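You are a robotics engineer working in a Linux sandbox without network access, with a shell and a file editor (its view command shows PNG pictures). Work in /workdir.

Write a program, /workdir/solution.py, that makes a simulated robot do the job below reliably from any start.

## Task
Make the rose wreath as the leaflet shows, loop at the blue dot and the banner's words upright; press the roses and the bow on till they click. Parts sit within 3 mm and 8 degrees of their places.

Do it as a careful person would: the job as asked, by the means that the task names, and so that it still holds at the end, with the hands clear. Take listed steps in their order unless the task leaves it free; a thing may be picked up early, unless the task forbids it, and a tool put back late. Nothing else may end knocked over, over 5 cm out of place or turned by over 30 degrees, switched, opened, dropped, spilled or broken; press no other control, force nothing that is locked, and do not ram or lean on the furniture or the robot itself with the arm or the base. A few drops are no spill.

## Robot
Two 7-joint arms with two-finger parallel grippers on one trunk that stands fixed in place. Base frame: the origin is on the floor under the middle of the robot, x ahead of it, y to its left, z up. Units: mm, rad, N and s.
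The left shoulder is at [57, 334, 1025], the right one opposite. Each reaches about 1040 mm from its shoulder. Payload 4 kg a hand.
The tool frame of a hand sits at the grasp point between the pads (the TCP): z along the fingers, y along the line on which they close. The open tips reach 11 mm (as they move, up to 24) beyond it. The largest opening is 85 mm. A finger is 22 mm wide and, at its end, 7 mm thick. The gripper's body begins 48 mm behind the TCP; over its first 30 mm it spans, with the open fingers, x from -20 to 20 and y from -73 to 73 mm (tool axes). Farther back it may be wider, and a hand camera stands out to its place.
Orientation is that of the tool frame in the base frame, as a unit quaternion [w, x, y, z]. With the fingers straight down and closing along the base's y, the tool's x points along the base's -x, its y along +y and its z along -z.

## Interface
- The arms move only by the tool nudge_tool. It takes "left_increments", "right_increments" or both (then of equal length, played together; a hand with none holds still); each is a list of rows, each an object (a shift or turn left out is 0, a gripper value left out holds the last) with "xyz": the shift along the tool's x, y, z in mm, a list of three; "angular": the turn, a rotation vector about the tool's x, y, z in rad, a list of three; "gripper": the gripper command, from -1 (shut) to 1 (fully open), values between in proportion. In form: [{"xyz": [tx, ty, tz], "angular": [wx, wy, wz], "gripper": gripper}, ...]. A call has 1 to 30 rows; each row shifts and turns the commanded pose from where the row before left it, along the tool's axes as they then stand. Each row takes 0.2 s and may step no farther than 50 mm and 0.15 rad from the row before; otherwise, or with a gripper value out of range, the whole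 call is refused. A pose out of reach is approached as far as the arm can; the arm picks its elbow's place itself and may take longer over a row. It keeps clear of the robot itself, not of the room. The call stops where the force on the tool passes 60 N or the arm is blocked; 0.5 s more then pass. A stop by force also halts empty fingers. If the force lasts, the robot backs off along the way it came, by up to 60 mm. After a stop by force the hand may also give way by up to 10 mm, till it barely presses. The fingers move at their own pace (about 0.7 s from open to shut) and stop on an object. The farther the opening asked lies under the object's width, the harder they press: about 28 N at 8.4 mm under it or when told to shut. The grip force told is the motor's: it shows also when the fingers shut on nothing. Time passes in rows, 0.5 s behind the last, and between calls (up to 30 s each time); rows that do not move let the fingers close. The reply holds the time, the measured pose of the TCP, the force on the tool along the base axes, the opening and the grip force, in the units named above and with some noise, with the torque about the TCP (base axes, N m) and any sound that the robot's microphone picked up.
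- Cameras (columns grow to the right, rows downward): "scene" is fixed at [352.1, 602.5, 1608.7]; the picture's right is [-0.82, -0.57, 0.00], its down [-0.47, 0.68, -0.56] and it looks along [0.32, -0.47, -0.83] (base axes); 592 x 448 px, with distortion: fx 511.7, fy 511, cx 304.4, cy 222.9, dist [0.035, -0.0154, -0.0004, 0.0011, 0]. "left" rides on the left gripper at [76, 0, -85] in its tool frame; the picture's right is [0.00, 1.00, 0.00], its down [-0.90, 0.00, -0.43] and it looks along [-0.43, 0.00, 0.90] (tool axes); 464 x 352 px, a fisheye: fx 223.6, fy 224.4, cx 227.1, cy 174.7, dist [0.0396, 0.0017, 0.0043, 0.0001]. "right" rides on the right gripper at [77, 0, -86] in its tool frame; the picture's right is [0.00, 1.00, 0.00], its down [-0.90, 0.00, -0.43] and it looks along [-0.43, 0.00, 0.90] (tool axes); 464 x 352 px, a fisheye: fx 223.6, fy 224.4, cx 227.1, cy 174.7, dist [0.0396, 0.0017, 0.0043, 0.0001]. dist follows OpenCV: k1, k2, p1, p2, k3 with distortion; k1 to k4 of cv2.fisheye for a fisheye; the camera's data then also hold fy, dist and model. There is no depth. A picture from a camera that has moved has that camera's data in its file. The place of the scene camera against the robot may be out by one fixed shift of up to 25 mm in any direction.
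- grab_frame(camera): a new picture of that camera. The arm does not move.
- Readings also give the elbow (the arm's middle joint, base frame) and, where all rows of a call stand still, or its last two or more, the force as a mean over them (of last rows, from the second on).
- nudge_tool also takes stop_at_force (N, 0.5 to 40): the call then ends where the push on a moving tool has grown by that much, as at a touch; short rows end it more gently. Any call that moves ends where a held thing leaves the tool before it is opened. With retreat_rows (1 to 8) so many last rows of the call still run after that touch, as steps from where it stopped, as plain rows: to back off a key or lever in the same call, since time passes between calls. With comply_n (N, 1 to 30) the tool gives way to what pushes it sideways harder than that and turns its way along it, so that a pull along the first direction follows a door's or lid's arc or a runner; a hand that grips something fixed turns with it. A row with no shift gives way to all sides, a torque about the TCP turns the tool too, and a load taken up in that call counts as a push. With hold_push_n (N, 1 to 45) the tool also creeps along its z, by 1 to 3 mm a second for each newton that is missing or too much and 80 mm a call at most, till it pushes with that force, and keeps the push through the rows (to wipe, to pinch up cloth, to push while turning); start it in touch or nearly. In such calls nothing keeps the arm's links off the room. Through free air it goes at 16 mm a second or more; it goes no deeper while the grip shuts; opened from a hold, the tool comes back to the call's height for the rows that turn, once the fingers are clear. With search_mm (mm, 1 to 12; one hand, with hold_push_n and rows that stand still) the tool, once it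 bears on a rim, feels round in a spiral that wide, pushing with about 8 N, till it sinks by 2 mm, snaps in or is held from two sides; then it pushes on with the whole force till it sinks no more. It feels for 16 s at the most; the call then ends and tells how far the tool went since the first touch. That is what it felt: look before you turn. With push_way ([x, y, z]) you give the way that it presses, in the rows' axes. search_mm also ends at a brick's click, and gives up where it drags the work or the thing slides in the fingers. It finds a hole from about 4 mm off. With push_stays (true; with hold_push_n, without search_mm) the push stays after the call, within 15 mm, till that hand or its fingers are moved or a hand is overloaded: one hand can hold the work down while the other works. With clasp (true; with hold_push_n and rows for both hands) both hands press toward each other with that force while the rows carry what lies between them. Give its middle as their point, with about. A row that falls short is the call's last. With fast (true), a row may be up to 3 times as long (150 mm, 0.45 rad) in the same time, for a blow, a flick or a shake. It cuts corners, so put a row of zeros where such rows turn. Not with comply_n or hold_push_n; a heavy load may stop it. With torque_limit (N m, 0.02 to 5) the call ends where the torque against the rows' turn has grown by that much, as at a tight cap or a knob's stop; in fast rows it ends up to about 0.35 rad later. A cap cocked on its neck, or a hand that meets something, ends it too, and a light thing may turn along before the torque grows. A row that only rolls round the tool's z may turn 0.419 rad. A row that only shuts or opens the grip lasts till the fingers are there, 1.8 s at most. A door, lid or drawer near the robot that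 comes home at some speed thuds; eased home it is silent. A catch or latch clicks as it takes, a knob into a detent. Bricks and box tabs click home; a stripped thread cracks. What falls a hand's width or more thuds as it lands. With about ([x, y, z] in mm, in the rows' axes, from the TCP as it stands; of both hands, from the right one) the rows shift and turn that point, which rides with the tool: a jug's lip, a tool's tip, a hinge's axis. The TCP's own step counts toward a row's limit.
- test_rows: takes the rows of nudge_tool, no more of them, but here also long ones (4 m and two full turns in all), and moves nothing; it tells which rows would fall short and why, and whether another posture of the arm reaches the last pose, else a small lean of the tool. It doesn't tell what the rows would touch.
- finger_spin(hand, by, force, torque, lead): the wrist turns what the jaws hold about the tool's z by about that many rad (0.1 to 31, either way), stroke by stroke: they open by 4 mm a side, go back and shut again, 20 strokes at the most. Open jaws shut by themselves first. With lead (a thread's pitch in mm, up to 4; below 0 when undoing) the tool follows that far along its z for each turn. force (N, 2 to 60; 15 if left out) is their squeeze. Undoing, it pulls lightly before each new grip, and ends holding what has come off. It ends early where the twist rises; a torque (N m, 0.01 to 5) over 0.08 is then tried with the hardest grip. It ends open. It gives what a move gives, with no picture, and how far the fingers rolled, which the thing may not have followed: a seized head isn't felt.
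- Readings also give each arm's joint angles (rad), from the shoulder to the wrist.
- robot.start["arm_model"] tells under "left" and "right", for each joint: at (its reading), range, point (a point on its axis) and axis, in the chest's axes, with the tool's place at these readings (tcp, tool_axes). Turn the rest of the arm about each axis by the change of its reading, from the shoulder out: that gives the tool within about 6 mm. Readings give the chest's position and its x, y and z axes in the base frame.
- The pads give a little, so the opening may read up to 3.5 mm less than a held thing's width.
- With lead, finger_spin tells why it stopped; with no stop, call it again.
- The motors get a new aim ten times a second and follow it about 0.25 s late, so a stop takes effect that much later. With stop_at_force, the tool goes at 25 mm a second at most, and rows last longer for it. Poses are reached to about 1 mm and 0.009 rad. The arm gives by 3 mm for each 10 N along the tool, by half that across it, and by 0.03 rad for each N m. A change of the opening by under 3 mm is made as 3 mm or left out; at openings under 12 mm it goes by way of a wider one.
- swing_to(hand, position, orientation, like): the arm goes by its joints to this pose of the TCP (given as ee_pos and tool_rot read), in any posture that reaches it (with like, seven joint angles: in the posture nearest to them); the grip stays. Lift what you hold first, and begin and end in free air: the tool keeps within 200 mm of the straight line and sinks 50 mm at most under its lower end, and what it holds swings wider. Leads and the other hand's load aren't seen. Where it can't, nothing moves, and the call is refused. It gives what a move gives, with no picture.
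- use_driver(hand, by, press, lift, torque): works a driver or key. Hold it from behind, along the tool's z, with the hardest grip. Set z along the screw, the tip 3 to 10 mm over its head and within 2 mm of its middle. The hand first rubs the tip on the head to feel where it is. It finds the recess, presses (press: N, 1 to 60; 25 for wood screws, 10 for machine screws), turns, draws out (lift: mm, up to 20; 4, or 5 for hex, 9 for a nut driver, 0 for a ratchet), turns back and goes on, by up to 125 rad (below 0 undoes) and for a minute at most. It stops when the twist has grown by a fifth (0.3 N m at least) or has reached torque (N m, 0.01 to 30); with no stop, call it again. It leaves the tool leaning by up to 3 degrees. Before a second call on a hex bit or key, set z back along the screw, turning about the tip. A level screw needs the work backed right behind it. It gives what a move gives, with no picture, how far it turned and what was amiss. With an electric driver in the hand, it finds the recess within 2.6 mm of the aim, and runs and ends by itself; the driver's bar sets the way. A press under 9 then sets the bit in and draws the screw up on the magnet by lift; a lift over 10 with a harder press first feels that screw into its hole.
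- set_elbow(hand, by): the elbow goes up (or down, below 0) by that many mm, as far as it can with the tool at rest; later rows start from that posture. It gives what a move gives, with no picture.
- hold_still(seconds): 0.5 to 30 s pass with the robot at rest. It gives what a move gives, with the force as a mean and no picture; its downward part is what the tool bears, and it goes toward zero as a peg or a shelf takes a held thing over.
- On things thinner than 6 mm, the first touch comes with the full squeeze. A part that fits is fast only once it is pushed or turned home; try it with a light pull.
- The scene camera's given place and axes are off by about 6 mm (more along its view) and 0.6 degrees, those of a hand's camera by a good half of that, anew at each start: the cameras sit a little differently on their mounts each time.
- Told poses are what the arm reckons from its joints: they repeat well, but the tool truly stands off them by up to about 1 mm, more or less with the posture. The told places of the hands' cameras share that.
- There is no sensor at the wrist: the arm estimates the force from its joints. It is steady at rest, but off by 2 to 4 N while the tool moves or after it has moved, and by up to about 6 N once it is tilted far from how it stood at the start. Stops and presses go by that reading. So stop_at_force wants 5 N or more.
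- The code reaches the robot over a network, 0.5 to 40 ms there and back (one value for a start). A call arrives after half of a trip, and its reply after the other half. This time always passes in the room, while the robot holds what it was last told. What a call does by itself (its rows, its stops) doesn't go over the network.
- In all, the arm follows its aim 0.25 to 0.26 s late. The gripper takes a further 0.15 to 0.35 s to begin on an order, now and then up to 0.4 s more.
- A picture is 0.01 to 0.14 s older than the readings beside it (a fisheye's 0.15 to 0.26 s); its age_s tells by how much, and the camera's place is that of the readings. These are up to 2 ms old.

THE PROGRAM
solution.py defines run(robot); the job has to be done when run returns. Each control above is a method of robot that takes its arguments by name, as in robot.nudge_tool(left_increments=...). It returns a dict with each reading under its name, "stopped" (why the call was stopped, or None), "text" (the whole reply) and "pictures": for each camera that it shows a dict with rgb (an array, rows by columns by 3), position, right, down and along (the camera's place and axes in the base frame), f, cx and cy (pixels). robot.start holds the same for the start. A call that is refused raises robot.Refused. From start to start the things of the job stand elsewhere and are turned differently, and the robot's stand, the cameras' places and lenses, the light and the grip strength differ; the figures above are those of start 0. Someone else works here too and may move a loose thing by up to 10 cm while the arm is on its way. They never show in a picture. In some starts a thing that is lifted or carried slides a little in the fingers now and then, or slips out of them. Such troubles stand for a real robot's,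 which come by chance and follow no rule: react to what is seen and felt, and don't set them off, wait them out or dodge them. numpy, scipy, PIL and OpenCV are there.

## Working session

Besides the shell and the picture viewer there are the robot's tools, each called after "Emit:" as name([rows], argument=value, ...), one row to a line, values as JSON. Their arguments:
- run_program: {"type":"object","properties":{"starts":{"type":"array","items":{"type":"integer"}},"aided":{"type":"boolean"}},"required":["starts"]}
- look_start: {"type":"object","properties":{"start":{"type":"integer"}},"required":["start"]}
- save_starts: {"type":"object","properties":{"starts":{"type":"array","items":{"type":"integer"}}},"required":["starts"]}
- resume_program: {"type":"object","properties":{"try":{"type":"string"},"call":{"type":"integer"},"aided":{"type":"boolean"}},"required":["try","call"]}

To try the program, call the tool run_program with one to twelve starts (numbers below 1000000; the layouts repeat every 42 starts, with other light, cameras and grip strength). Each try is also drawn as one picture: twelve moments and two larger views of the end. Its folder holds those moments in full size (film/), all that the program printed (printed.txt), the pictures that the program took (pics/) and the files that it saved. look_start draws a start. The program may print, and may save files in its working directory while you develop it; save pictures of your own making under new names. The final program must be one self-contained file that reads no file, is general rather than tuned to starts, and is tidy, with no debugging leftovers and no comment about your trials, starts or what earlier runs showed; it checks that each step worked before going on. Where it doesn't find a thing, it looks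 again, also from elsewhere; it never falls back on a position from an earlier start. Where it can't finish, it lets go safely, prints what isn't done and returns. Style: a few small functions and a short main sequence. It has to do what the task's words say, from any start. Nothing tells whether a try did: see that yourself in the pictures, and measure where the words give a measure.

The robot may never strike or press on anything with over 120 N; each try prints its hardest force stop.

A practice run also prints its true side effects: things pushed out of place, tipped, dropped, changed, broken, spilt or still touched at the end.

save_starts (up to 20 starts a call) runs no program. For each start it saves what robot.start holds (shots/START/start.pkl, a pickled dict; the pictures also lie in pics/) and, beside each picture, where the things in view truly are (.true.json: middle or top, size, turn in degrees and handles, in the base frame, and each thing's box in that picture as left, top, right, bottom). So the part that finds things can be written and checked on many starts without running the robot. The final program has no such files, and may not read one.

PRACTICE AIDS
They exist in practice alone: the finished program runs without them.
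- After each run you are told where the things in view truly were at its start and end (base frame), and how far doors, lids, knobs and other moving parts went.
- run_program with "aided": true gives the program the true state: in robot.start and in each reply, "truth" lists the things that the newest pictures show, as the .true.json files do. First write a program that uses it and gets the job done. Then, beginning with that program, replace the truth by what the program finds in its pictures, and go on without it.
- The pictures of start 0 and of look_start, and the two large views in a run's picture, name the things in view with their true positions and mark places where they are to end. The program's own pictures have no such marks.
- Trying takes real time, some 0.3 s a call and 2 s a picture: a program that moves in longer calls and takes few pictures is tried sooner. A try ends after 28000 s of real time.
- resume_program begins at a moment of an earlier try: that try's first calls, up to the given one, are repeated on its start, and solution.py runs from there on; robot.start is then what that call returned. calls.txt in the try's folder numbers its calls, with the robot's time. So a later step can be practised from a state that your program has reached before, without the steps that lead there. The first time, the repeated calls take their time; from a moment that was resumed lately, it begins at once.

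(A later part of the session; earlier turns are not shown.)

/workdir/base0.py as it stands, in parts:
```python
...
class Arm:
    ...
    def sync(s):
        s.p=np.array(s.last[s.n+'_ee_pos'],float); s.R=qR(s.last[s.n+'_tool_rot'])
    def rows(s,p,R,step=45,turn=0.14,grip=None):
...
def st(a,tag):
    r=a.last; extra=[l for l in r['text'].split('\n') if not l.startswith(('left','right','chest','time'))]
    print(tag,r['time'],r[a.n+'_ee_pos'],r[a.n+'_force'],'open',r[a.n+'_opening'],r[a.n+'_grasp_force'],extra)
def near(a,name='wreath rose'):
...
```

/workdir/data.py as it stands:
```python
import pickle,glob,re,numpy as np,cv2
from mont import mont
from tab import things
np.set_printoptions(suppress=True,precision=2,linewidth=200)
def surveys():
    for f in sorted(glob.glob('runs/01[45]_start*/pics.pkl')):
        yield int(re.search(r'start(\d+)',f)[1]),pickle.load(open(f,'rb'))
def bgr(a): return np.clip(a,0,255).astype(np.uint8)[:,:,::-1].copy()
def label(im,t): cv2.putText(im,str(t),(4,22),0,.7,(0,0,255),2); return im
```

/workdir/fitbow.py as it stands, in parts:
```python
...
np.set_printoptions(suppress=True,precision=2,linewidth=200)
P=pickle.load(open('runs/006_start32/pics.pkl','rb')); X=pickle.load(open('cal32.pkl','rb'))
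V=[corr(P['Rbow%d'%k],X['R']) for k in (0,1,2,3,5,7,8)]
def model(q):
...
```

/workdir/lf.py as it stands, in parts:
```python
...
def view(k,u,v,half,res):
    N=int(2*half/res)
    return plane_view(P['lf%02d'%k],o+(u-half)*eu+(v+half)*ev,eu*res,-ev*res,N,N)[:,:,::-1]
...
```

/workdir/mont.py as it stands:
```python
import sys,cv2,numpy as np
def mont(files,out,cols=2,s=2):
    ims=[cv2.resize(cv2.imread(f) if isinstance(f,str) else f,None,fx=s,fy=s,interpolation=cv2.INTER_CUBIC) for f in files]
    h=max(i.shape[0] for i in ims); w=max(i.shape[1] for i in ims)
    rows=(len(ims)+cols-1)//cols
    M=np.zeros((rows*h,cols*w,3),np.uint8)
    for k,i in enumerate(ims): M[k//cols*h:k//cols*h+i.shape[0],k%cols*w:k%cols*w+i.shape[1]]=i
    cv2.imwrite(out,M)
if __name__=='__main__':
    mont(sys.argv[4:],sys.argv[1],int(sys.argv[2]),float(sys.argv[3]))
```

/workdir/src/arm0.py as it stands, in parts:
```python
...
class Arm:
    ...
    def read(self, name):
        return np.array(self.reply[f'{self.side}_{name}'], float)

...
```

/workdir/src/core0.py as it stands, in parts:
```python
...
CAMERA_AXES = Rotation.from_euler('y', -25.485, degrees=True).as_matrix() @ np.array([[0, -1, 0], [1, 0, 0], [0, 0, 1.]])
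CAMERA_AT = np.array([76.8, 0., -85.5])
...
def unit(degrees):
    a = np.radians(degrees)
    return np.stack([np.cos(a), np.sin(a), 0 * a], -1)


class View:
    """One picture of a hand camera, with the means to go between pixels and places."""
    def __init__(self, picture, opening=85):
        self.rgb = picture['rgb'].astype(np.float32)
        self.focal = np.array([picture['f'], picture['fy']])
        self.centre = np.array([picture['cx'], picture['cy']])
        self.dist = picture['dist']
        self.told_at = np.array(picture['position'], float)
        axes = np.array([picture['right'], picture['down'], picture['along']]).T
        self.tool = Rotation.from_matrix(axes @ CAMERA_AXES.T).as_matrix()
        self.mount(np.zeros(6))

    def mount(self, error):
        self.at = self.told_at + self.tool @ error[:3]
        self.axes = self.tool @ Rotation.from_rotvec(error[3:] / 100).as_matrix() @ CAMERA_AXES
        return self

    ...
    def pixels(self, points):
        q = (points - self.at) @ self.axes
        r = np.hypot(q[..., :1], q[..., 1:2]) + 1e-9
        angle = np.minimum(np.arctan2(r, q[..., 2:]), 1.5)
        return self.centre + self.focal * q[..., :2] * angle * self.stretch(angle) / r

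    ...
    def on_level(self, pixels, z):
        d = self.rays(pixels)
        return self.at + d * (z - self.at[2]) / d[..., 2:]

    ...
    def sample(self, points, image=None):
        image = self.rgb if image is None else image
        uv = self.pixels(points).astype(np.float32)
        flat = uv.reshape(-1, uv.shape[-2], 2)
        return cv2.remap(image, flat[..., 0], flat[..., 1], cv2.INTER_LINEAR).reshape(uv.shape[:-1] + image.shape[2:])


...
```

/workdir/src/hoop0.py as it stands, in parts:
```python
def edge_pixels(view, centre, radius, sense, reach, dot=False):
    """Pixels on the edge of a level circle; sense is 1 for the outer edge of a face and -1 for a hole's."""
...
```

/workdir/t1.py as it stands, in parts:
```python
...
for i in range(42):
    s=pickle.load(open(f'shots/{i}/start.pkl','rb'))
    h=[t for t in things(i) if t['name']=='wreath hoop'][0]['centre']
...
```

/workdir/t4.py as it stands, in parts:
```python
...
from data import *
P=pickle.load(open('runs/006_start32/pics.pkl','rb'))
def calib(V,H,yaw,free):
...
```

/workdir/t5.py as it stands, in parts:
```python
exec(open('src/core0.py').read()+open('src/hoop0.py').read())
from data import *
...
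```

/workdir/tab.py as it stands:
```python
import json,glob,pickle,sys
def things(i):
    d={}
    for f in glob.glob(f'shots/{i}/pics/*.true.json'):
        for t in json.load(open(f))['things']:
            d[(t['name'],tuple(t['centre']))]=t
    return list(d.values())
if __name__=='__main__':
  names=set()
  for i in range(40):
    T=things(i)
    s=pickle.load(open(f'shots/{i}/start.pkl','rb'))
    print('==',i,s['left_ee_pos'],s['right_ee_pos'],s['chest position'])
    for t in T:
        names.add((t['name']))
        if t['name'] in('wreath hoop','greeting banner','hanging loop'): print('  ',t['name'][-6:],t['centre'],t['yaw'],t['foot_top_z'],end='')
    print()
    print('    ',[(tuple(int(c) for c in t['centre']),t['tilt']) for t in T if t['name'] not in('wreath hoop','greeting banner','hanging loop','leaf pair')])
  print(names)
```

View /workdir/v/a.png

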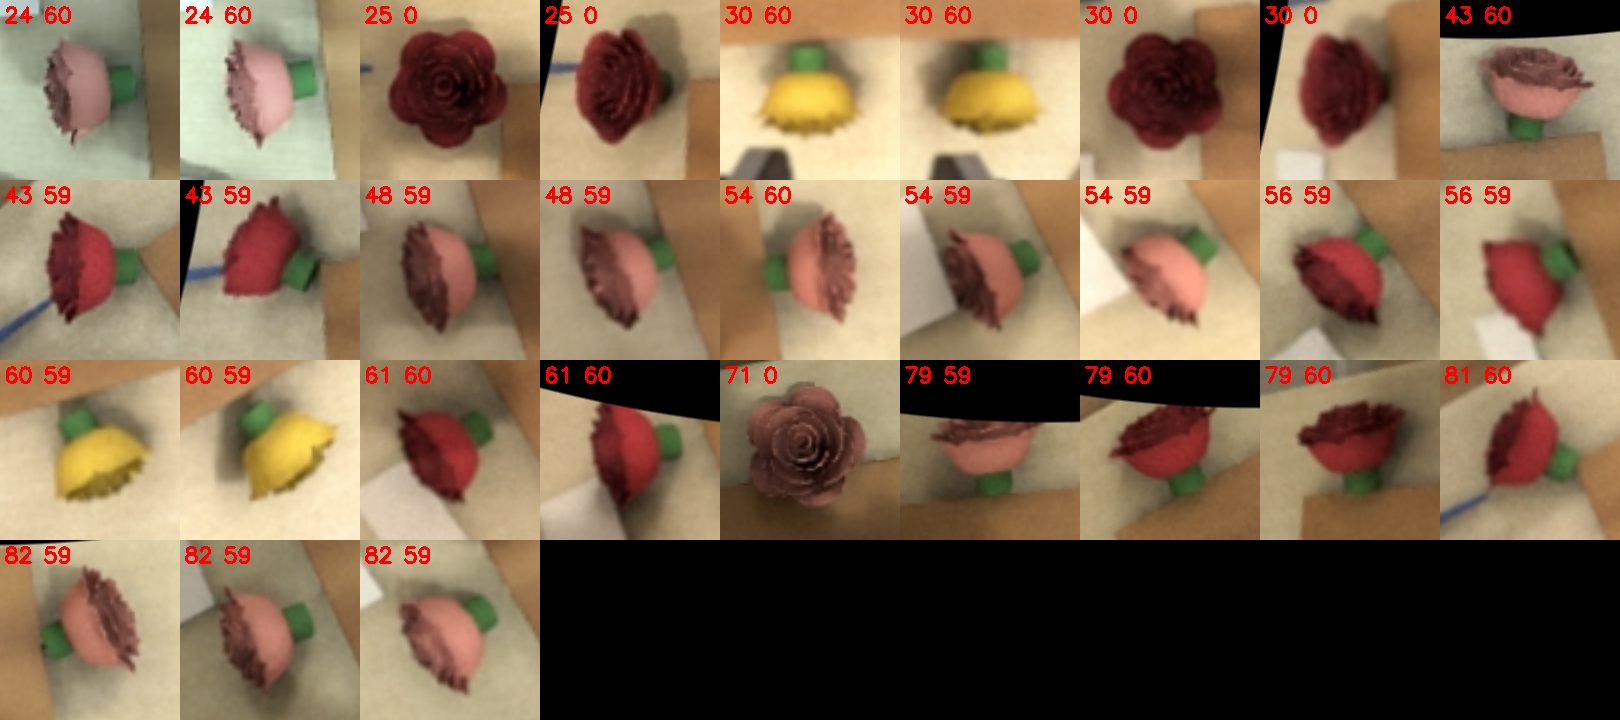

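```bash
cd /workdir && cat > t6.py <<'E'
exec(open('src/core0.py').read())
from data import *
from itertools import product
X=pickle.load(open('cal32.pkl','rb'))
P=pickle.load(open('runs/007_start32/pics.pkl','rb'))
Q=pickle.load(open('runs/006_start32/pics.pkl','rb'))
exec(open('src/hoop0.py').read())
def calib(V,H,yaw):
    x=np.r_[np.zeros(6),H,yaw,114,69,92.7,11.7,760]
    for reach in (9,3,1.5):
        C=np.r_[x[6:8],760]
        E=[(edge_pixels(v.mount(x[:6]),C,114,1,reach),edge_pixels(v,C+92.7*unit(x[8]),11.7,1,min(reach,5),True)) for v in V]
        def res(x):
            C=np.r_[x[6:8],760]; o=[]
            for v,e in zip(V,E):
                v.mount(x[:6])
                o.append(np.concatenate([np.linalg.norm(v.on_level(p,760)-c,axis=1)-r for p,c,r in zip(e,(C,C+92.7*unit(x[8])),(114,11.7))]))
            return np.concatenate(o)
        x=least_squares(res,x[:9],loss='soft_l1',f_scale=.3).x
    return x
C={n:calib([View(c) for k,c in Q.items() if k.startswith(n+'h')],[525,8],1) for n in 'LR'}
print(C); pickle.dump(C,open('cal32b.pkl','wb'))
def box(x,y,z): return np.array(list(product(x,y,z)),float)
def hand(w):
    t=np.interp(w,[0,16,30,44,60,85],[24.1,24.3,23.6,22.1,18.9,10.8]); h=w/2
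    one=[box((-11,11),(h,h+7),(t-38,t)),
         np.r_[box((-8,8),(h+6,h+9),(t-3,)),box((-14,14),(h+4,h+20),(t-44,))],
         np.r_[box((-20,20),(h+2,h+26),(t-42,)),box((-20,20),(7,50+w/4),(-70,))]]
    return one+[p*[1,-1,1] for p in one]+[box((-37,37),(-45,45),(-150,-58))]
A=[]
for k in ['open85', 'open60', 'open44', 'open30', 'open16', 'open0']:
    st=P[k]['state']; side='left' if 'left_opening' in st else 'right'
    v=View(P[k]).mount(C[side[0].upper()][:6]); im=cv2.resize(bgr(255*(v.rgb/255)**.6),None,fx=3,fy=3,interpolation=cv2.INTER_CUBIC)
    tcp=v.told_at-v.tool@CAMERA_AT; print(side,tcp-st[side+'_ee_pos'])
    for p in hand(st[side+'_opening']):
        cv2.polylines(im,[cv2.convexHull(np.int32(v.pixels(tcp+p@v.tool.T)*3+1))],True,(0,0,255),1)
    A.append(im[500:,300:1090])
mont(A,'v/a.png',2,1)
E
python t6.py
```

```text
{'L': array([  3.97,   4.84,  -2.55,  -0.31,  -0.35,  -0.43, 525.76,   7.23,   1.09]), 'R': array([ -2.44,   3.9 ,   0.55,   0.89,  -0.32,  -0.25, 525.  ,   8.37,   1.85])}
right [-0.03  0.16 -0.73]
right [-0.11  0.41 -0.42]
right [-0.04  0.2  -0.65]
right [-0.06  0.31 -0.48]
right [-0.11  0.31 -0.43]
right [-0.4  -0.09 -0.81]
```

View /workdir/v/a.png

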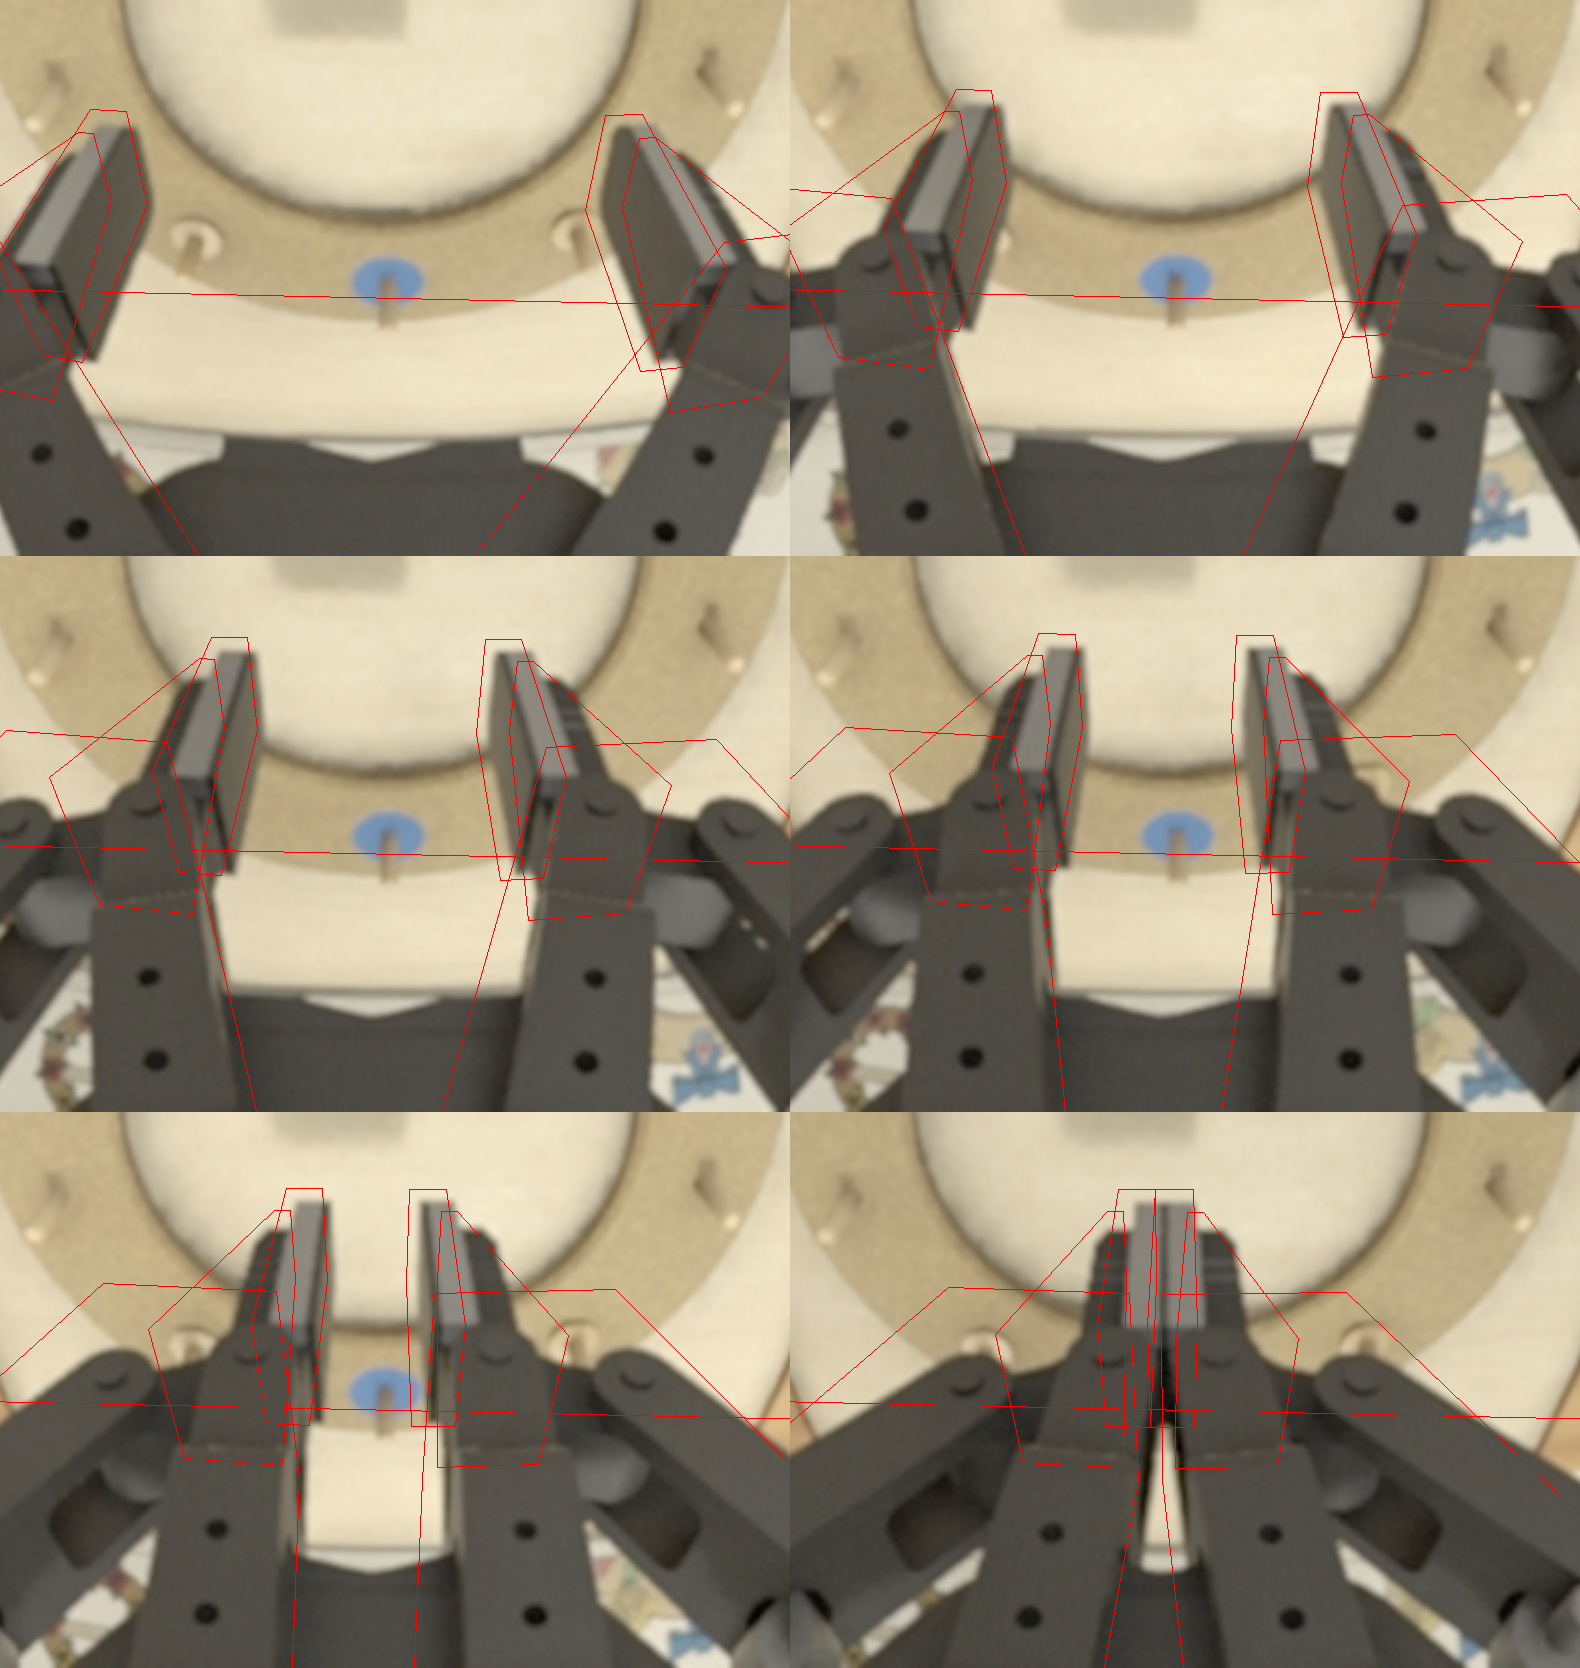

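```bash
cd /workdir && cat > t7.py <<'E'
exec(open('src/core0.py').read())
from data import *
for i in list(range(0,44,4)):
    s=pickle.load(open(f'shots/{i}/start.pkl','rb')); o=[]
    for n in ('left','right'):
        w,x,y,z=s[n+'_tool_rot']; R=Rotation.from_quat([x,y,z,w]).as_matrix(); p=s['pictures'][n]
        ax=np.array([p['right'],p['down'],p['along']]).T
        o+=[(np.array(p['position'])-s[n+'_ee_pos'])@R, np.degrees(Rotation.from_matrix(R.T@ax@CAMERA_AXES.T).as_rotvec()),round(p['f'],1),round(p['cx'],1)]
    print(i,*o)
print(s['pictures']['left']['position'],repr(s['pictures']['left']['right'].tolist()), s['left_ee_pos'])
E
python t7.py
```

```text
0 [ 76.2    0.48 -85.8 ] [-0.05  0.02  0.07] 223.6 227.1 [ 76.53  -0.35 -85.15] [0.05 0.09 0.08] 223.6 227.1
4 [ 77.2    0.07 -85.9 ] [ 0.07 -0.06  0.05] 223.6 227.1 [ 76.3    0.05 -84.8 ] [ 0.04  0.03 -0.05] 223.6 227.1
8 [ 76.9  -0.2 -86.2] [ 0.02 -0.04 -0.07] 223.6 227.1 [ 76.76   0.25 -85.01] [ 0.02 -0.01 -0.03] 223.6 227.1
12 [ 77.03  -0.43 -86.25] [-0.05 -0.03 -0.03] 223.6 227.1 [ 76.6   0.4 -84.7] [-0.01 -0.08  0.04] 223.6 227.1
16 [ 77.4   -0.35 -86.7 ] [-0.    0.03 -0.13] 223.6 227.1 [ 76.6   0.3 -84.5] [-0.02  0.02 -0.08] 223.6 227.1
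20 [ 76.7  -0.6 -85.8] [-0.05  0.01  0.01] 223.6 227.1 [ 76.93   0.47 -84.55] [-0.    0.11  0.07] 223.6 227.1
24 [ 76.5   -0.45 -86.2 ] [ 0.01 -0.04 -0.14] 223.6 227.1 [ 76.86   0.06 -84.61] [ 0.02 -0.01 -0.17] 223.6 227.1
28 [ 76.4  -0.2 -86.2] [ 0.02 -0.08 -0.01] 223.6 227.1 [ 77.1   -0.13 -85.  ] [ 0.12 -0.06 -0.04] 223.6 227.1
32 [ 77.   -0.4 -86.2] [ 0.09 -0.07  0.02] 223.6 227.1 [ 76.6    0.07 -85.1 ] [0.09 0.01 0.02] 223.6 227.1
36 [ 77.     0.48 -86.2 ] [-0.07 -0.09 -0.05] 223.6 227.1 [ 76.93  -0.3  -84.75] [-0.02  0.02 -0.05] 223.6 227.1
40 [ 77.2   0.4 -86.2] [ 0.02 -0.13  0.02] 223.6 227.1 [ 76.63  -0.23 -84.85] [ 0.07 -0.09 -0.01] 223.6 227.1
[ 350.6  169.  1167.6] [0.0004, 1.0, -0.0003] [427.8, 168.6, 1081.4]
```

```bash
cd /workdir && cat > t7.py <<'E'
exec(open('src/core0.py').read()+open('src/hoop0.py').read())
from data import *
def pad_edges(v,w=85):
    t=np.interp(w,[0,16,30,44,60,85],[24.1,24.3,23.6,22.1,18.9,10.8])
    P=np.array([[11,w/2+3.5,t],[11,-w/2-3.5,t],[0,w/2,t],[0,-w/2,t]]); N=np.array([[1,0,0],[1,0,0],[0,-1,0],[0,1,0.]])
    steps=np.arange(-9,9.1,.25); tcp=v.told_at-v.tool@CAMERA_AT
    pts=tcp+(P[:,None]+N[:,None]*steps[:,None])@v.tool.T
    lev=v.sample(pts).sum(-1)
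    sl=gaussian_filter1d(lev,2,axis=1,order=1); pk=sl[:,2:-2].argmax(1)+2; r=np.arange(4)
    a,b,c=(sl[r,pk+i] for i in(-1,0,1))
    return steps[pk]+.25*np.clip(.5*(a-c)/(a-2*b+c-1e-9),-1,1)
cal=pickle.load(open('cal.pkl','rb'))
for s,P in surveys():
    o=[]
    for n in 'LR':
        x=cal[s,n][0]
        e=np.array([pad_edges(View(P[f'{n}h{i}']).mount(x[:6])) for i in range(10)])
        m=np.median(e,0); o+=[x[:6],'dx %.1f dy %.1f w %.1f roll %.1f'%((m[0]+m[1])/2,(m[3]-m[2])/2,(m[2]+m[3])/2,m[0]-m[1])]
    print(s,*o)
E
python t7.py
```

```text
24 [-1.11  1.99 -6.    0.73 -0.05 -0.24] dx -2.3 dy 1.0 w -0.2 roll 1.1 [-1.41  2.49 -0.22 -0.46  0.09  0.88] dx -2.0 dy -0.5 w 0.9 roll -3.8
25 [-2.16 -0.16  4.78 -0.56 -0.65  0.93] dx -1.9 dy -0.1 w -0.6 roll -0.7 [-2.34  0.63  3.77  0.06 -0.21  0.79] dx -2.1 dy 0.3 w -0.3 roll -0.5
30 [ 3.48 -2.49  0.59 -0.97 -1.32 -0.88] dx -0.2 dy -0.7 w 0.2 roll 0.3 [ 0.89 -0.52  2.86 -0.87 -0.76 -0.69] dx -1.7 dy -0.3 w -0.3 roll -0.6
43 [ 1.69 -1.04 -0.56 -0.92 -1.2  -0.28] dx -1.8 dy -0.5 w -0.3 roll -0.5 [-0.39  0.64  3.82 -0.21 -0.56  2.43] dx -1.1 dy -0.5 w 0.4 roll -1.6
48 [ 0.96  0.82  1.91 -0.04  0.14  0.53] dx -2.3 dy -0.2 w -0.4 roll -0.9 [-1.99  0.22 -2.22 -0.11 -0.08  0.43] dx -2.0 dy 0.1 w -0.4 roll -0.3
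54 [-0.91 -3.55  0.42 -0.45 -0.45  0.47] dx -2.2 dy -1.2 w -0.9 roll -1.7 [-1.77 -1.08  4.3  -0.74 -0.22 -1.14] dx -0.8 dy 0.4 w 0.3 roll 0.4
56 [ 2.47 -0.62 -7.98 -0.45 -0.93  0.22] dx -3.0 dy -0.5 w -1.2 roll -0.9 [ 0.18 -2.86  2.22 -0.07 -0.8  -1.77] dx -1.4 dy 1.4 w 0.1 roll 1.5
60 [ 1.99  1.83  3.24  0.01 -0.28  0.28] dx -0.8 dy 0.3 w 1.2 roll 3.3 [ 1.75  1.66  0.18 -0.64 -0.81 -1.49] dx -2.7 dy 0.5 w -1.1 roll 1.2
61 [ 0.85 -3.33  3.61 -0.11 -0.97  1.04] dx -1.0 dy 0.0 w 0.6 roll -0.7 [-2.54 -0.89  3.7  -0.29 -0.09  0.82] dx -1.5 dy -0.5 w 0.4 roll -1.2
71 [-0.69 -4.07 -1.45 -0.87 -1.02 -1.11] dx -0.8 dy -0.4 w 0.5 roll 0.6 [-1.36  1.85  3.14  0.04 -0.29 -1.42] dx -3.5 dy 0.3 w -1.0 roll 0.6
73 [ 0.13 -1.82 -5.96  0.01  0.25 -0.38] dx -1.4 dy -0.0 w 0.2 roll -0.1 [ 1.72  0.21  0.32 -0.63 -1.36 -0.7 ] dx -4.2 dy -0.8 w -0.8 roll -0.3
76 [-5.25  0.3   5.78  0.27 -0.64 -1.16] dx -1.0 dy 0.6 w 0.2 roll 0.5 [ 3.86  1.81 -8.42  0.78 -0.78  1.11] dx -1.4 dy 0.3 w -0.2 roll -0.9
79 [-2.11 -4.    0.7  -0.9  -0.    0.78] dx -2.1 dy -1.1 w 0.4 roll -1.0 [-2.05 -0.39 -1.44 -0.47 -0.8  -0.12] dx -1.4 dy 0.2 w 0.2 roll -0.6
81 [ 2.72  3.23 -2.92  0.11 -0.43  0.  ] dx -0.2 dy 0.1 w 0.6 roll -0.7 [ 0.39  1.05  2.49 -0.28 -0.48 -0.02] dx -1.0 dy 0.2 w 0.5 roll -0.5
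82 [ 2.83  3.65 -2.33 -0.41 -0.39 -0.38] dx -3.6 dy -0.2 w -1.8 roll -0.4 [-2.73 -2.75  0.35 -0.62 -0.94 -2.45] dx -2.4 dy 0.2 w -0.7 roll 1.8
```

```bash
mkdir -p /workdir/p && cd /workdir && cat > p/1_base.py <<'E'
from itertools import product

import cv2
import numpy as np
from scipy.ndimage import gaussian_filter1d, maximum_filter
from scipy.optimize import least_squares
from scipy.spatial.transform import Rotation

TABLE, BOARD, HOOP_TOP, PEG_TOP = 750., 756., 760., 780.5
HOOP_OUT, HOOP_IN, PEG_CIRCLE, DOT = 114., 69., 92., 11.7
SHOULDER = {'left': np.array([60., 330., 1025.]), 'right': np.array([60., -330., 1025.])}
UP = np.array([0., 0., 1.])
DOWN = np.diag([-1., 1., -1.])
CAMERA_AT = np.array([76.8, 0., -85.5])
CAMERA_AXES = Rotation.from_euler('zy', [90, -25.485], degrees=True).as_matrix()


# ---------------------------------------------------------------- geometry

def frame(at=(0, 0, 0), axes=np.eye(3)):
    pose = np.eye(4)
    pose[:3, :3], pose[:3, 3] = axes, at
    return pose


def turn(axis, degrees):
    i, j = {'x': (1, 2), 'y': (2, 0), 'z': (0, 1)}[axis]
    c, s = np.cos(np.radians(degrees)), np.sin(np.radians(degrees))
    pose = np.eye(4)
    pose[[i, i, j, j], [i, j, i, j]] = c, -s, s, c
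    return pose


def carry(pose, points):
    return points @ pose[:3, :3].T + pose[:3, 3]


def unit(degrees):
    a = np.radians(degrees)
    return np.stack([np.cos(a), np.sin(a), 0 * a], -1)


def heading_of(v):
    return np.degrees(np.arctan2(v[1], v[0]))


def slant_of(pose):
    return np.degrees(np.arccos(np.clip(pose[2, 2], -1, 1)))


def wrapped(degrees, period=360):
    return (degrees + period / 2) % period - period / 2


def apart(a, b):
    return np.linalg.norm((np.asarray(a) - b)[..., :2], axis=-1)


def box(xs, ys, zs):
    return np.array(list(product(xs, ys, zs)), float)


def lathe(*rings):
    return np.concatenate([r * unit(np.arange(0, 360, 20.)) + z * UP for r, z in rings])


def level_grid(low, high, z, step):
    x, y = np.meshgrid(np.arange(low[0], high[0], step), np.arange(low[1], high[1], step), indexing='ij')
    return np.stack([x, y, np.full_like(x, z)], -1)


def tip_reach(opening):
    return np.interp(opening, [0, 16, 30, 44, 60, 85], [24.1, 24.3, 23.6, 22.1, 18.9, 10.8])


def finger_pieces(opening):
    """Convex pieces that hold the fingers, in the tool frame."""
    y, z = opening / 2, tip_reach(opening)
    one = [box((-11, 11), (y, y + 7), (z - 38, z)),
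           np.r_[box((-8, 8), (y + 6, y + 12), (z - 7,)), box((-13, 13), (y + 4, y + 19), (z - 44,))],
           np.r_[box((-15, 15), (y + 3, y + 36), (z - 46,)), box((-19, 19), (7, 52 + y / 2), (-72,))]]
    return one + [piece * [1, -1, 1] for piece in one]


E
cat > p/2_view.py <<'E'
# ---------------------------------------------------------------- pictures

def ramp(value, low, high):
    return np.clip((value - low) / (high - low), 0, 1)


def fill(image, pixels, value):
    cv2.fillConvexPoly(image, cv2.convexHull(np.int32(pixels * 16)), value, cv2.LINE_8, 4)


class View:
    """One picture of a hand camera, with the means to go between pixels and places."""

    def __init__(self, picture, opening):
        self.raw = picture['rgb'].astype(np.float32)
        self.focal = np.array([picture['f'], picture['fy']])
        self.centre = np.array([picture['cx'], picture['cy']])
        self.dist, self.opening = picture['dist'], opening
        axes = np.array([picture['right'], picture['down'], picture['along']]).T
        self.tool = frame(picture['position'], Rotation.from_matrix(axes @ CAMERA_AXES.T).as_matrix()) @ frame(-CAMERA_AT)
        self.correct(np.zeros(6), np.ones(3))

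    def mount(self, error):
        """Applies the error of the camera's mount: three shifts in mm and three turns in 1/100 rad."""
        self.at = carry(self.tool, CAMERA_AT + error[:3])
        self.axes = self.tool[:3, :3] @ Rotation.from_rotvec(error[3:] / 100).as_matrix() @ CAMERA_AXES
        return self

    def correct(self, error, gains):
        self.mount(error)
        self.rgb, self.masks = self.raw * np.float32(gains), {}
        v, u = np.indices(self.raw.shape[:2])
        hidden = np.uint8((np.hypot(u - self.centre[0], v - self.centre[1]) > 240) | (v > 305))
        for piece in finger_pieces(self.opening):
            fill(hidden, self.pixels(carry(self.tool, piece)), 1)
        hidden[[0, -1]] = hidden[:, [0, -1]] = 1
        self.open = np.float32(1 - cv2.dilate(hidden, np.ones((5, 5))))
        return self

    def stretch(self, angle):
        return np.polyval([*self.dist[::-1], 1], angle * angle)

    def pixels(self, points):
        q = (points - self.at) @ self.axes
        r = np.hypot(q[..., :1], q[..., 1:2]) + 1e-9
        angle = np.minimum(np.arctan2(r, q[..., 2:]), 1.5)
        return self.centre + self.focal * q[..., :2] * angle * self.stretch(angle) / r

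    def on_level(self, pixels, z):
        q = (pixels - self.centre) / self.focal
        angle = r = np.hypot(q[..., :1], q[..., 1:]) + 1e-9
        for _ in range(5):
            angle = r / self.stretch(angle)
        ray = np.concatenate([q / r * np.sin(angle), np.cos(angle)], -1) @ self.axes.T
        return self.at + ray * (z - self.at[2]) / ray[..., 2:]

    def sample(self, image, points):
        uv = np.float32(self.pixels(points))
        flat = uv.reshape(-1, uv.shape[-2], 2)
        return cv2.remap(image, flat[..., 0], flat[..., 1], cv2.INTER_LINEAR).reshape(uv.shape[:-1] + image.shape[2:])

    def mask(self, colour):
        """How much each pixel has of a colour, from 0 to 1."""
        if colour not in self.masks:
            red, green, blue = np.moveaxis(cv2.GaussianBlur(self.rgb, (0, 0), .7), -1, 0)
            light = red + green + blue + 6
            self.masks[colour] = np.float32(COLOURS[colour]((red - green) / light, (blue - green) / light, np.log(light)))
        return self.masks[colour]


COLOURS = {
    'green': lambda a, b, light: ramp(a, .02, -.08) * ramp(b, -.03, -.07),
    'blue': lambda a, b, light: ramp(b - a, -.06, .12) * ramp(b, -.08, -.03),
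    'yellow': lambda a, b, light: ramp(b, -.13, -.21) * ramp(a, 0, .04),
    'reddish': lambda a, b, light: ramp(a + b, .02, .09) * ramp(a, .03, .07),
    'paper': lambda a, b, light: ramp(a - b, .16, .06),
}


E
cat > p/4_fit.py <<'E'
class Patch:
    """The piece of a picture round a part, to be compared with the part's outline."""

    def __init__(self, view, kind, pose):
        self.view, self.kind = view, kind
        uv = view.pixels(carry(pose, kind.points))
        self.low = np.clip(uv.min(0) - 16, 0, [440, 328]).astype(int)
        high = np.maximum(uv.max(0) + 16, self.low + 16).astype(int)
        window = np.s_[self.low[1]:high[1], self.low[0]:high[0]]
        self.weight = view.open[window][..., None]
        self.seen = np.dstack([view.mask(colour)[window] for colour in kind.colours])

    def drawn(self, pose):
        points = carry(pose, self.kind.points)
        uv = (self.view.pixels(points) - self.low) * 3 + 1
        distance = np.linalg.norm(points - self.view.at, axis=1)
        image = np.zeros((3 * self.seen.shape[0], 3 * self.seen.shape[1], self.seen.shape[2]), np.uint8)
        for span, shade in sorted(self.kind.spans, key=lambda piece: -distance[piece[0]].mean()):
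            fill(image, uv[span], shade)
        small = cv2.resize(image, self.seen.shape[1::-1], interpolation=cv2.INTER_AREA)
        return cv2.GaussianBlur(np.float32(small) / 255, (0, 0), .8).reshape(self.seen.shape)

    def misfit(self, pose, blur):
        return cv2.GaussianBlur((self.drawn(pose) - self.seen) * self.weight, (0, 0), blur).ravel()
E
cat > dev.py <<'E'
import glob
for f in sorted(glob.glob('/workdir/p/[1-8]_*.py')): exec(compile(open(f).read()+'\n',f,'exec'))
from data import *
def hoop_gain(V,H):
    pts=np.r_[H[:2],760]+np.array([80,105.])[:,None,None]*unit(np.arange(0,360,6.))
    c=np.concatenate([v.sample(v.raw,pts)[v.sample(v.open,pts)>.9] for v in V]); l=np.median(np.log((c+1)/(c[:,1:2]+1)),0)
    return np.exp([.17,0,-.41]-l)
def show(p,pose,s=3):
    v=p.view; h,w=p.seen.shape[:2]; im=cv2.resize(bgr(v.rgb[p.low[1]:p.low[1]+h,p.low[0]:p.low[0]+w]*(.6+.4*p.weight)),None,fx=s,fy=s,interpolation=cv2.INTER_CUBIC)
    d=p.drawn(pose); m=np.zeros((h,w,3),np.float32); m[...,:min(3,d.shape[2])]=p.seen[...,:3]*255
    m=cv2.resize(m.astype(np.uint8),None,fx=s,fy=s,interpolation=cv2.INTER_CUBIC)
    for c in range(d.shape[2]):
        cs,_=cv2.findContours(np.uint8(cv2.resize(d[...,c],None,fx=s,fy=s,interpolation=cv2.INTER_CUBIC)>.5),cv2.RETR_LIST,cv2.CHAIN_APPROX_NONE)
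        cv2.drawContours(im,cs,-1,(255,0,255),1); cv2.drawContours(m,cs,-1,(0,0,255),1)
    return im,m
def tile(ims,out,cols,size=200):
    A=[]
    for i in ims:
        f=size/max(i.shape[:2]); A.append(cv2.resize(i,None,fx=f,fy=f,interpolation=cv2.INTER_AREA))
    mont(A,out,cols,1)
E
cat > t8.py <<'E'
from dev import *
import sys
Q=pickle.load(open('runs/006_start32/pics.pkl','rb')); C=pickle.load(open('cal32b.pkl','rb'))
G={n:hoop_gain([View(c,85).mount(C[n][:6]) for k,c in Q.items() if k.startswith(n+'h')],C[n][6:8]) for n in 'LR'}
def views(pre): return [View(c,85).correct(C[k[0]][:6],G[k[0]]) for k,c in Q.items() if k.startswith(pre)]
class K:
    def __init__(s,colours,pieces):
        s.colours=colours; s.points=np.concatenate([p for p,_ in pieces]); e=np.cumsum([0]+[len(p) for p,_ in pieces])
        s.spans=[(slice(a,b),sh) for a,b,(_,sh) in zip(e,e[1:],pieces)]
def shapefit(items,model,q,fix=()):
    # items: (views, colours, posefun, x0)
    x=np.concatenate([q]+[it[3] for it in items]).astype(float); nq=len(q); sp=np.cumsum([nq]+[len(it[3]) for it in items])
    PP=[[Patch(v,K(it[1],model(q)),it[2](it[3])) for v in it[0]] for it in items]
    def r1(i,x,blur):
        k=K(items[i][1],model(x[:nq])); o=[]
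        for p in PP[i]: p.kind=k; o.append(p.misfit(items[i][2](x[sp[i]:sp[i+1]]),blur))
        return np.concatenate(o)
    for blur in [3]*5+[1.5]*6+[.6]*8:
        H=np.eye(len(x))*(3 if blur<2 else 3); g=np.zeros(len(x)); tot=0
        for i in range(len(items)):
            idx=[j for j in range(nq) if j not in fix and blur<2]+list(range(sp[i],sp[i+1])); r=r1(i,x,blur); tot+=r@r
            J=np.array([(r1(i,x+.4*np.eye(len(x))[j],blur)-r1(i,x-.4*np.eye(len(x))[j],blur))/.8 for j in idx])
            H[np.ix_(idx,idx)]+=J@J.T; g[idx]+=J@r
        x-=np.linalg.solve(H,g)
    print('shape',x[:nq],'res',tot); ims=[]
    for i,it in enumerate(items):
        print(' pose',x[sp[i]:sp[i+1]]); r1(i,x,1)
        for p in PP[i]: ims+=show(p,it[2](x[sp[i]:sp[i+1]]))
    return ims
if __name__=='__main__':
    print(G); import re; print([l for l in open('runs/006_start32/solution.py') if 'leaf' in l]); print([(t['centre'],t['yaw']) for t in things(32) if t['name'] in('leaf pair','hanging loop','greeting banner')])
    def leaf(q):
        r,h,x0,x1,w1,x2,w2,x3,z0,z1,z3=q
        blade=np.r_[box((x0,),(-2,2),(z0,)),box((x1,),(-w1,w1),(z1,)),box((x2,),(-w2,w2),((z1+z3)/2,)),box((x3,),(0,),(z3,))]
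        return [(lathe((r,0),(r,h)),255),(blade,255),(blade*[-1,1,1],255)]
    T=[t for t in things(32) if t['name']=='leaf pair']; V=views('Lleaf')
    t=min(T,key=lambda t:apart(t['centre'],V[0].on_level(V[0].centre,768))); print(t['centre'])
    ims=shapefit([(V,['green'],lambda x:frame([x[0],x[1],764])@turn('z',x[2]*2),np.r_[t['centre'][:2],t['yaw']/2])],leaf,np.array([8,8,7,17,11,28,9,40,4,4,4.]))
    def loop(q):
        r,h,w,z0,z1,d,ro,ri=q
        ring=[np.array([unit(a+e)*rr+[d,0,z] for e in(0,30) for rr in(ri,ro) for z in(z0,z1)]) for a in range(0,360,30)]
        return [(lathe((r,0),(r,h)),255),(box((6,d-ro+2),(-w,w),(z0,z1)),255)]+[(p,255) for p in ring]
    t=[t for t in things(32) if t['name']=='hanging loop'][0]; V=views('Lloop'); y=t['yaw']+90
    ims+=shapefit([(V,['blue'],lambda x:frame([x[0],x[1],764])@turn('z',x[2]*2),np.r_[t['centre'][:2]-19*unit(y)[:2],y/2])],loop,np.array([8,11,4,0,3,33,13,8.]))
    tile(ims,'v/a.png',8)
E
time python t8.py
```

```text
{'L': array([0.95, 1.  , 1.09]), 'R': array([1.  , 1.  , 1.06])}
["        for nm,t in (('leaf',[483,308,768]),('loop',[541,216,768]),('ban',[635,305,769]),('peg',[433,38,768])):\n"]
[([635.0, 305.0, 769.0], -90.0), ([541.0, 216.0, 769.0], 180.0), ([425.0, 397.0, 768.0], -90.0), ([425.0, 305.0, 768.0], -90.0), ([425.0, 213.0, 768.0], -90.0), ([483.0, 397.0, 768.0], -90.0), ([483.0, 305.0, 768.0], -90.0), ([483.0, 213.0, 768.0], -90.0), ([541.0, 397.0, 768.0], -90.0), ([541.0, 305.0, 768.0], -90.0)]
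[541.0, 305.0, 768.0]
shape [ 7.39  7.05  4.44 18.45 10.8  28.21  8.73 40.03  2.21  6.4   6.4 ] res 942.87494
 pose [540.9  304.21 -45.03]
shape [ 7.67 10.43  5.12  0.92  2.54 32.56 13.09  8.02] res 741.4619
 pose [540.95 233.73 134.88]
real	0m2.879s
user	0m4.525s
sys	0m0.169s
```

View /workdir/v/a.png

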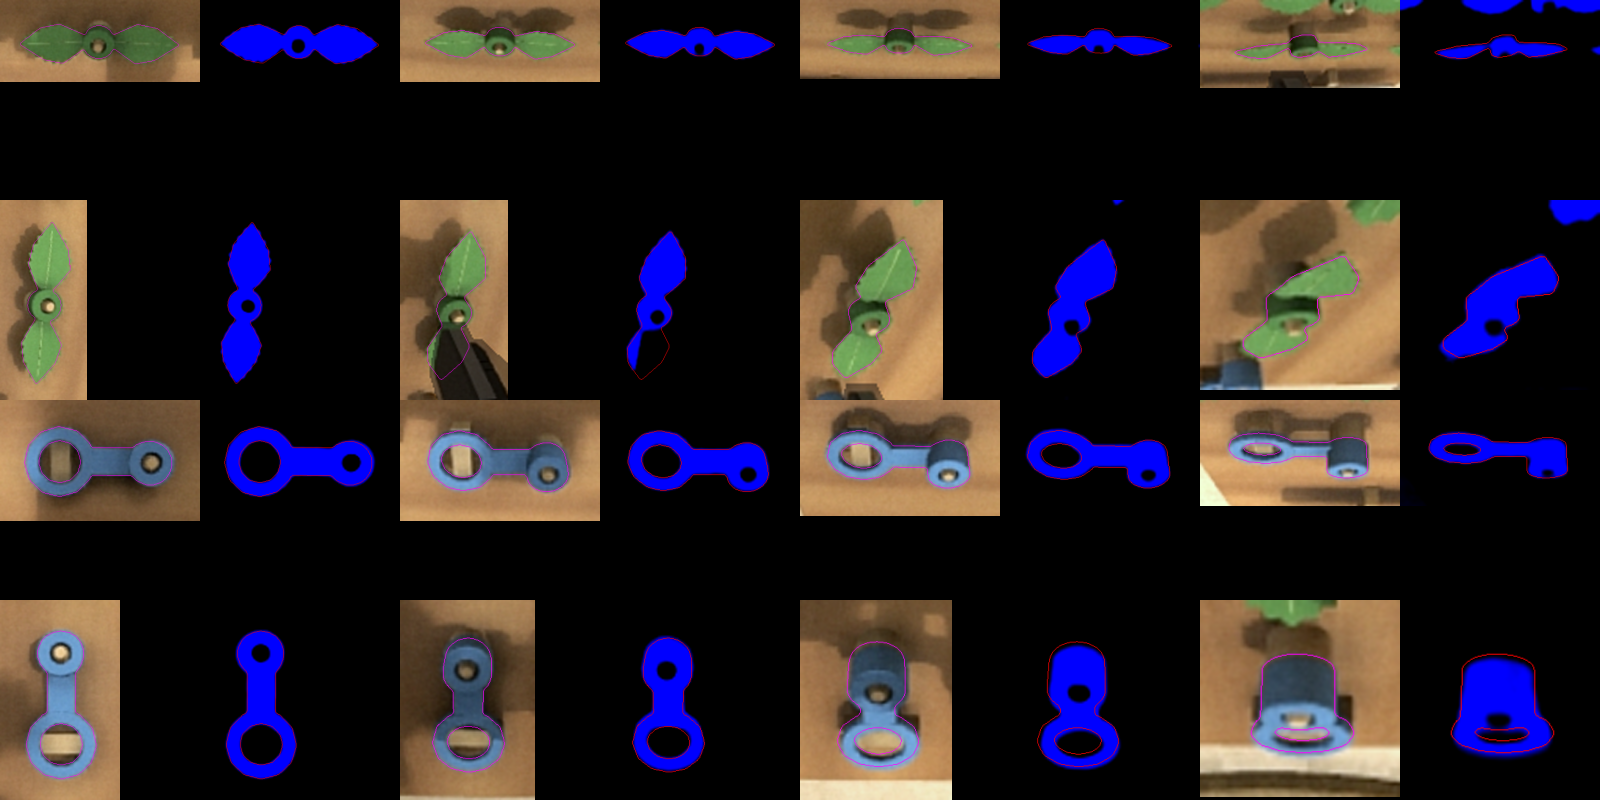

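```bash
cd /workdir && cat > t9.py <<'E'
from t8 import *
def rose(q):
    rs,hs,r0,r1,z1,r2,z2,rp,zp,aw,rw,rt,zt=q
    petal=np.array([r*unit(a)+z*UP for r,a,z in((r1,0,z1),(rp,aw*2,zp),(rp,-aw*2,zp),(rw,26,zp-1),(rw,-26,zp-1),(10,0,zp))])
    return [(lathe((rs,0),(rs,hs)),(0,255)),(lathe((r0,hs),(r1,z1),(r2,z2),(rt,zt)),(255,0))]+[(carry(turn('z',72*i),petal),(255,0)) for i in range(5)]
q=np.array([7.5,9,10,16,15,19,28,23.5,30,4,20,10,35.])
def best_phase(V,col,f):
    k=K(col,rose(q)); return min(range(0,72,8),key=lambda a:sum((Patch(v,k,f(a)).misfit(f(a),1)**2).sum() for v in V))
V=views('Rrose'); col=['reddish','green']
up=lambda x:frame([x[0],x[1],756])@turn('z',x[2]*3)
items=[(V,col,up,np.r_[519,-267,best_phase(V,col,lambda a:up([519,-267,a/3]))/3])]
cal=pickle.load(open('cal.pkl','rb'))
S=dict(surveys())
for s in (24,30,54,60,61,82):
    P=S[s]; x=cal[s,'R'][0]; g=hoop_gain([View(P[f'Rh{i}'],85).mount(x[:6]) for i in range(10)],x[6:8])
    W=[View(P[f'Rb{i}'],85).correct(x[:6],g) for i in range(4)]
    for t in [t for t in things(s%42) if t['name']=='wreath rose' and t['tilt']>30][:1]:
        c=np.array(t['centre'],float); vs=[v for v in W if v.sample(v.open,c+level_grid((-20,-20),(21,21),0,10)).mean()>.9]
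        if not vs: continue
        col=[max(('reddish','yellow'),key=lambda n:vs[0].sample(vs[0].mask(n),c[None])[0]),'green']
        f=lambda x:frame(x[:3])@turn('z',x[3]*3)@turn('y',x[4]*3)@turn('z',x[5]*3)@frame([0,0,-18])
        k=K(col,rose(q)); h=min(range(0,360,15),key=lambda a:sum((Patch(v,k,frame(c-[0,0,18])).misfit(f([*c,a/3,20,0]),2)**2).sum() for v in vs))
        items.append((vs,col,f,np.r_[c,h/3,20,12])); print(s,c,t['foot_top_z'],len(vs))
ims=shapefit(items,rose,q)
tile(ims,'v/a.png',10,160)
E
time python t9.py
```

```text
24 [ 700. -555.  765.] [730.0, 801.0] 4
30 [ 757. -333.  765.] [730.0, 801.0] 3
54 [ 536. -193.  765.] [730.0, 801.0] 1
60 [ 819. -376.  765.] [733.0, 798.0] 4
61 [ 562. -512.  765.] [730.0, 801.0] 2
82 [ 533. -188.  765.] [733.0, 798.0] 1
shape [ 5.57  6.47  2.78  6.16  7.76  2.05 23.16 15.89 26.63 -0.21 12.72  0.22 33.75] res 12233.676
 pose [ 521.13 -266.36    2.5 ]
 pose [ 697.63 -556.32  767.6    87.65   15.32   17.09]
 pose [ 758.65 -333.34  766.      0.44   27.19   15.14]
 pose [ 534.89 -192.89  774.58   31.56   16.21   10.42]
 pose [ 818.29 -372.18  769.41    5.31   23.35   14.  ]
 pose [ 558.33 -510.84  771.99   87.33   15.67   16.56]
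 pose [ 532.69 -189.89  776.81   35.07   14.37   13.48]
real	0m8.163s
user	0m11.091s
sys	0m0.643s
```

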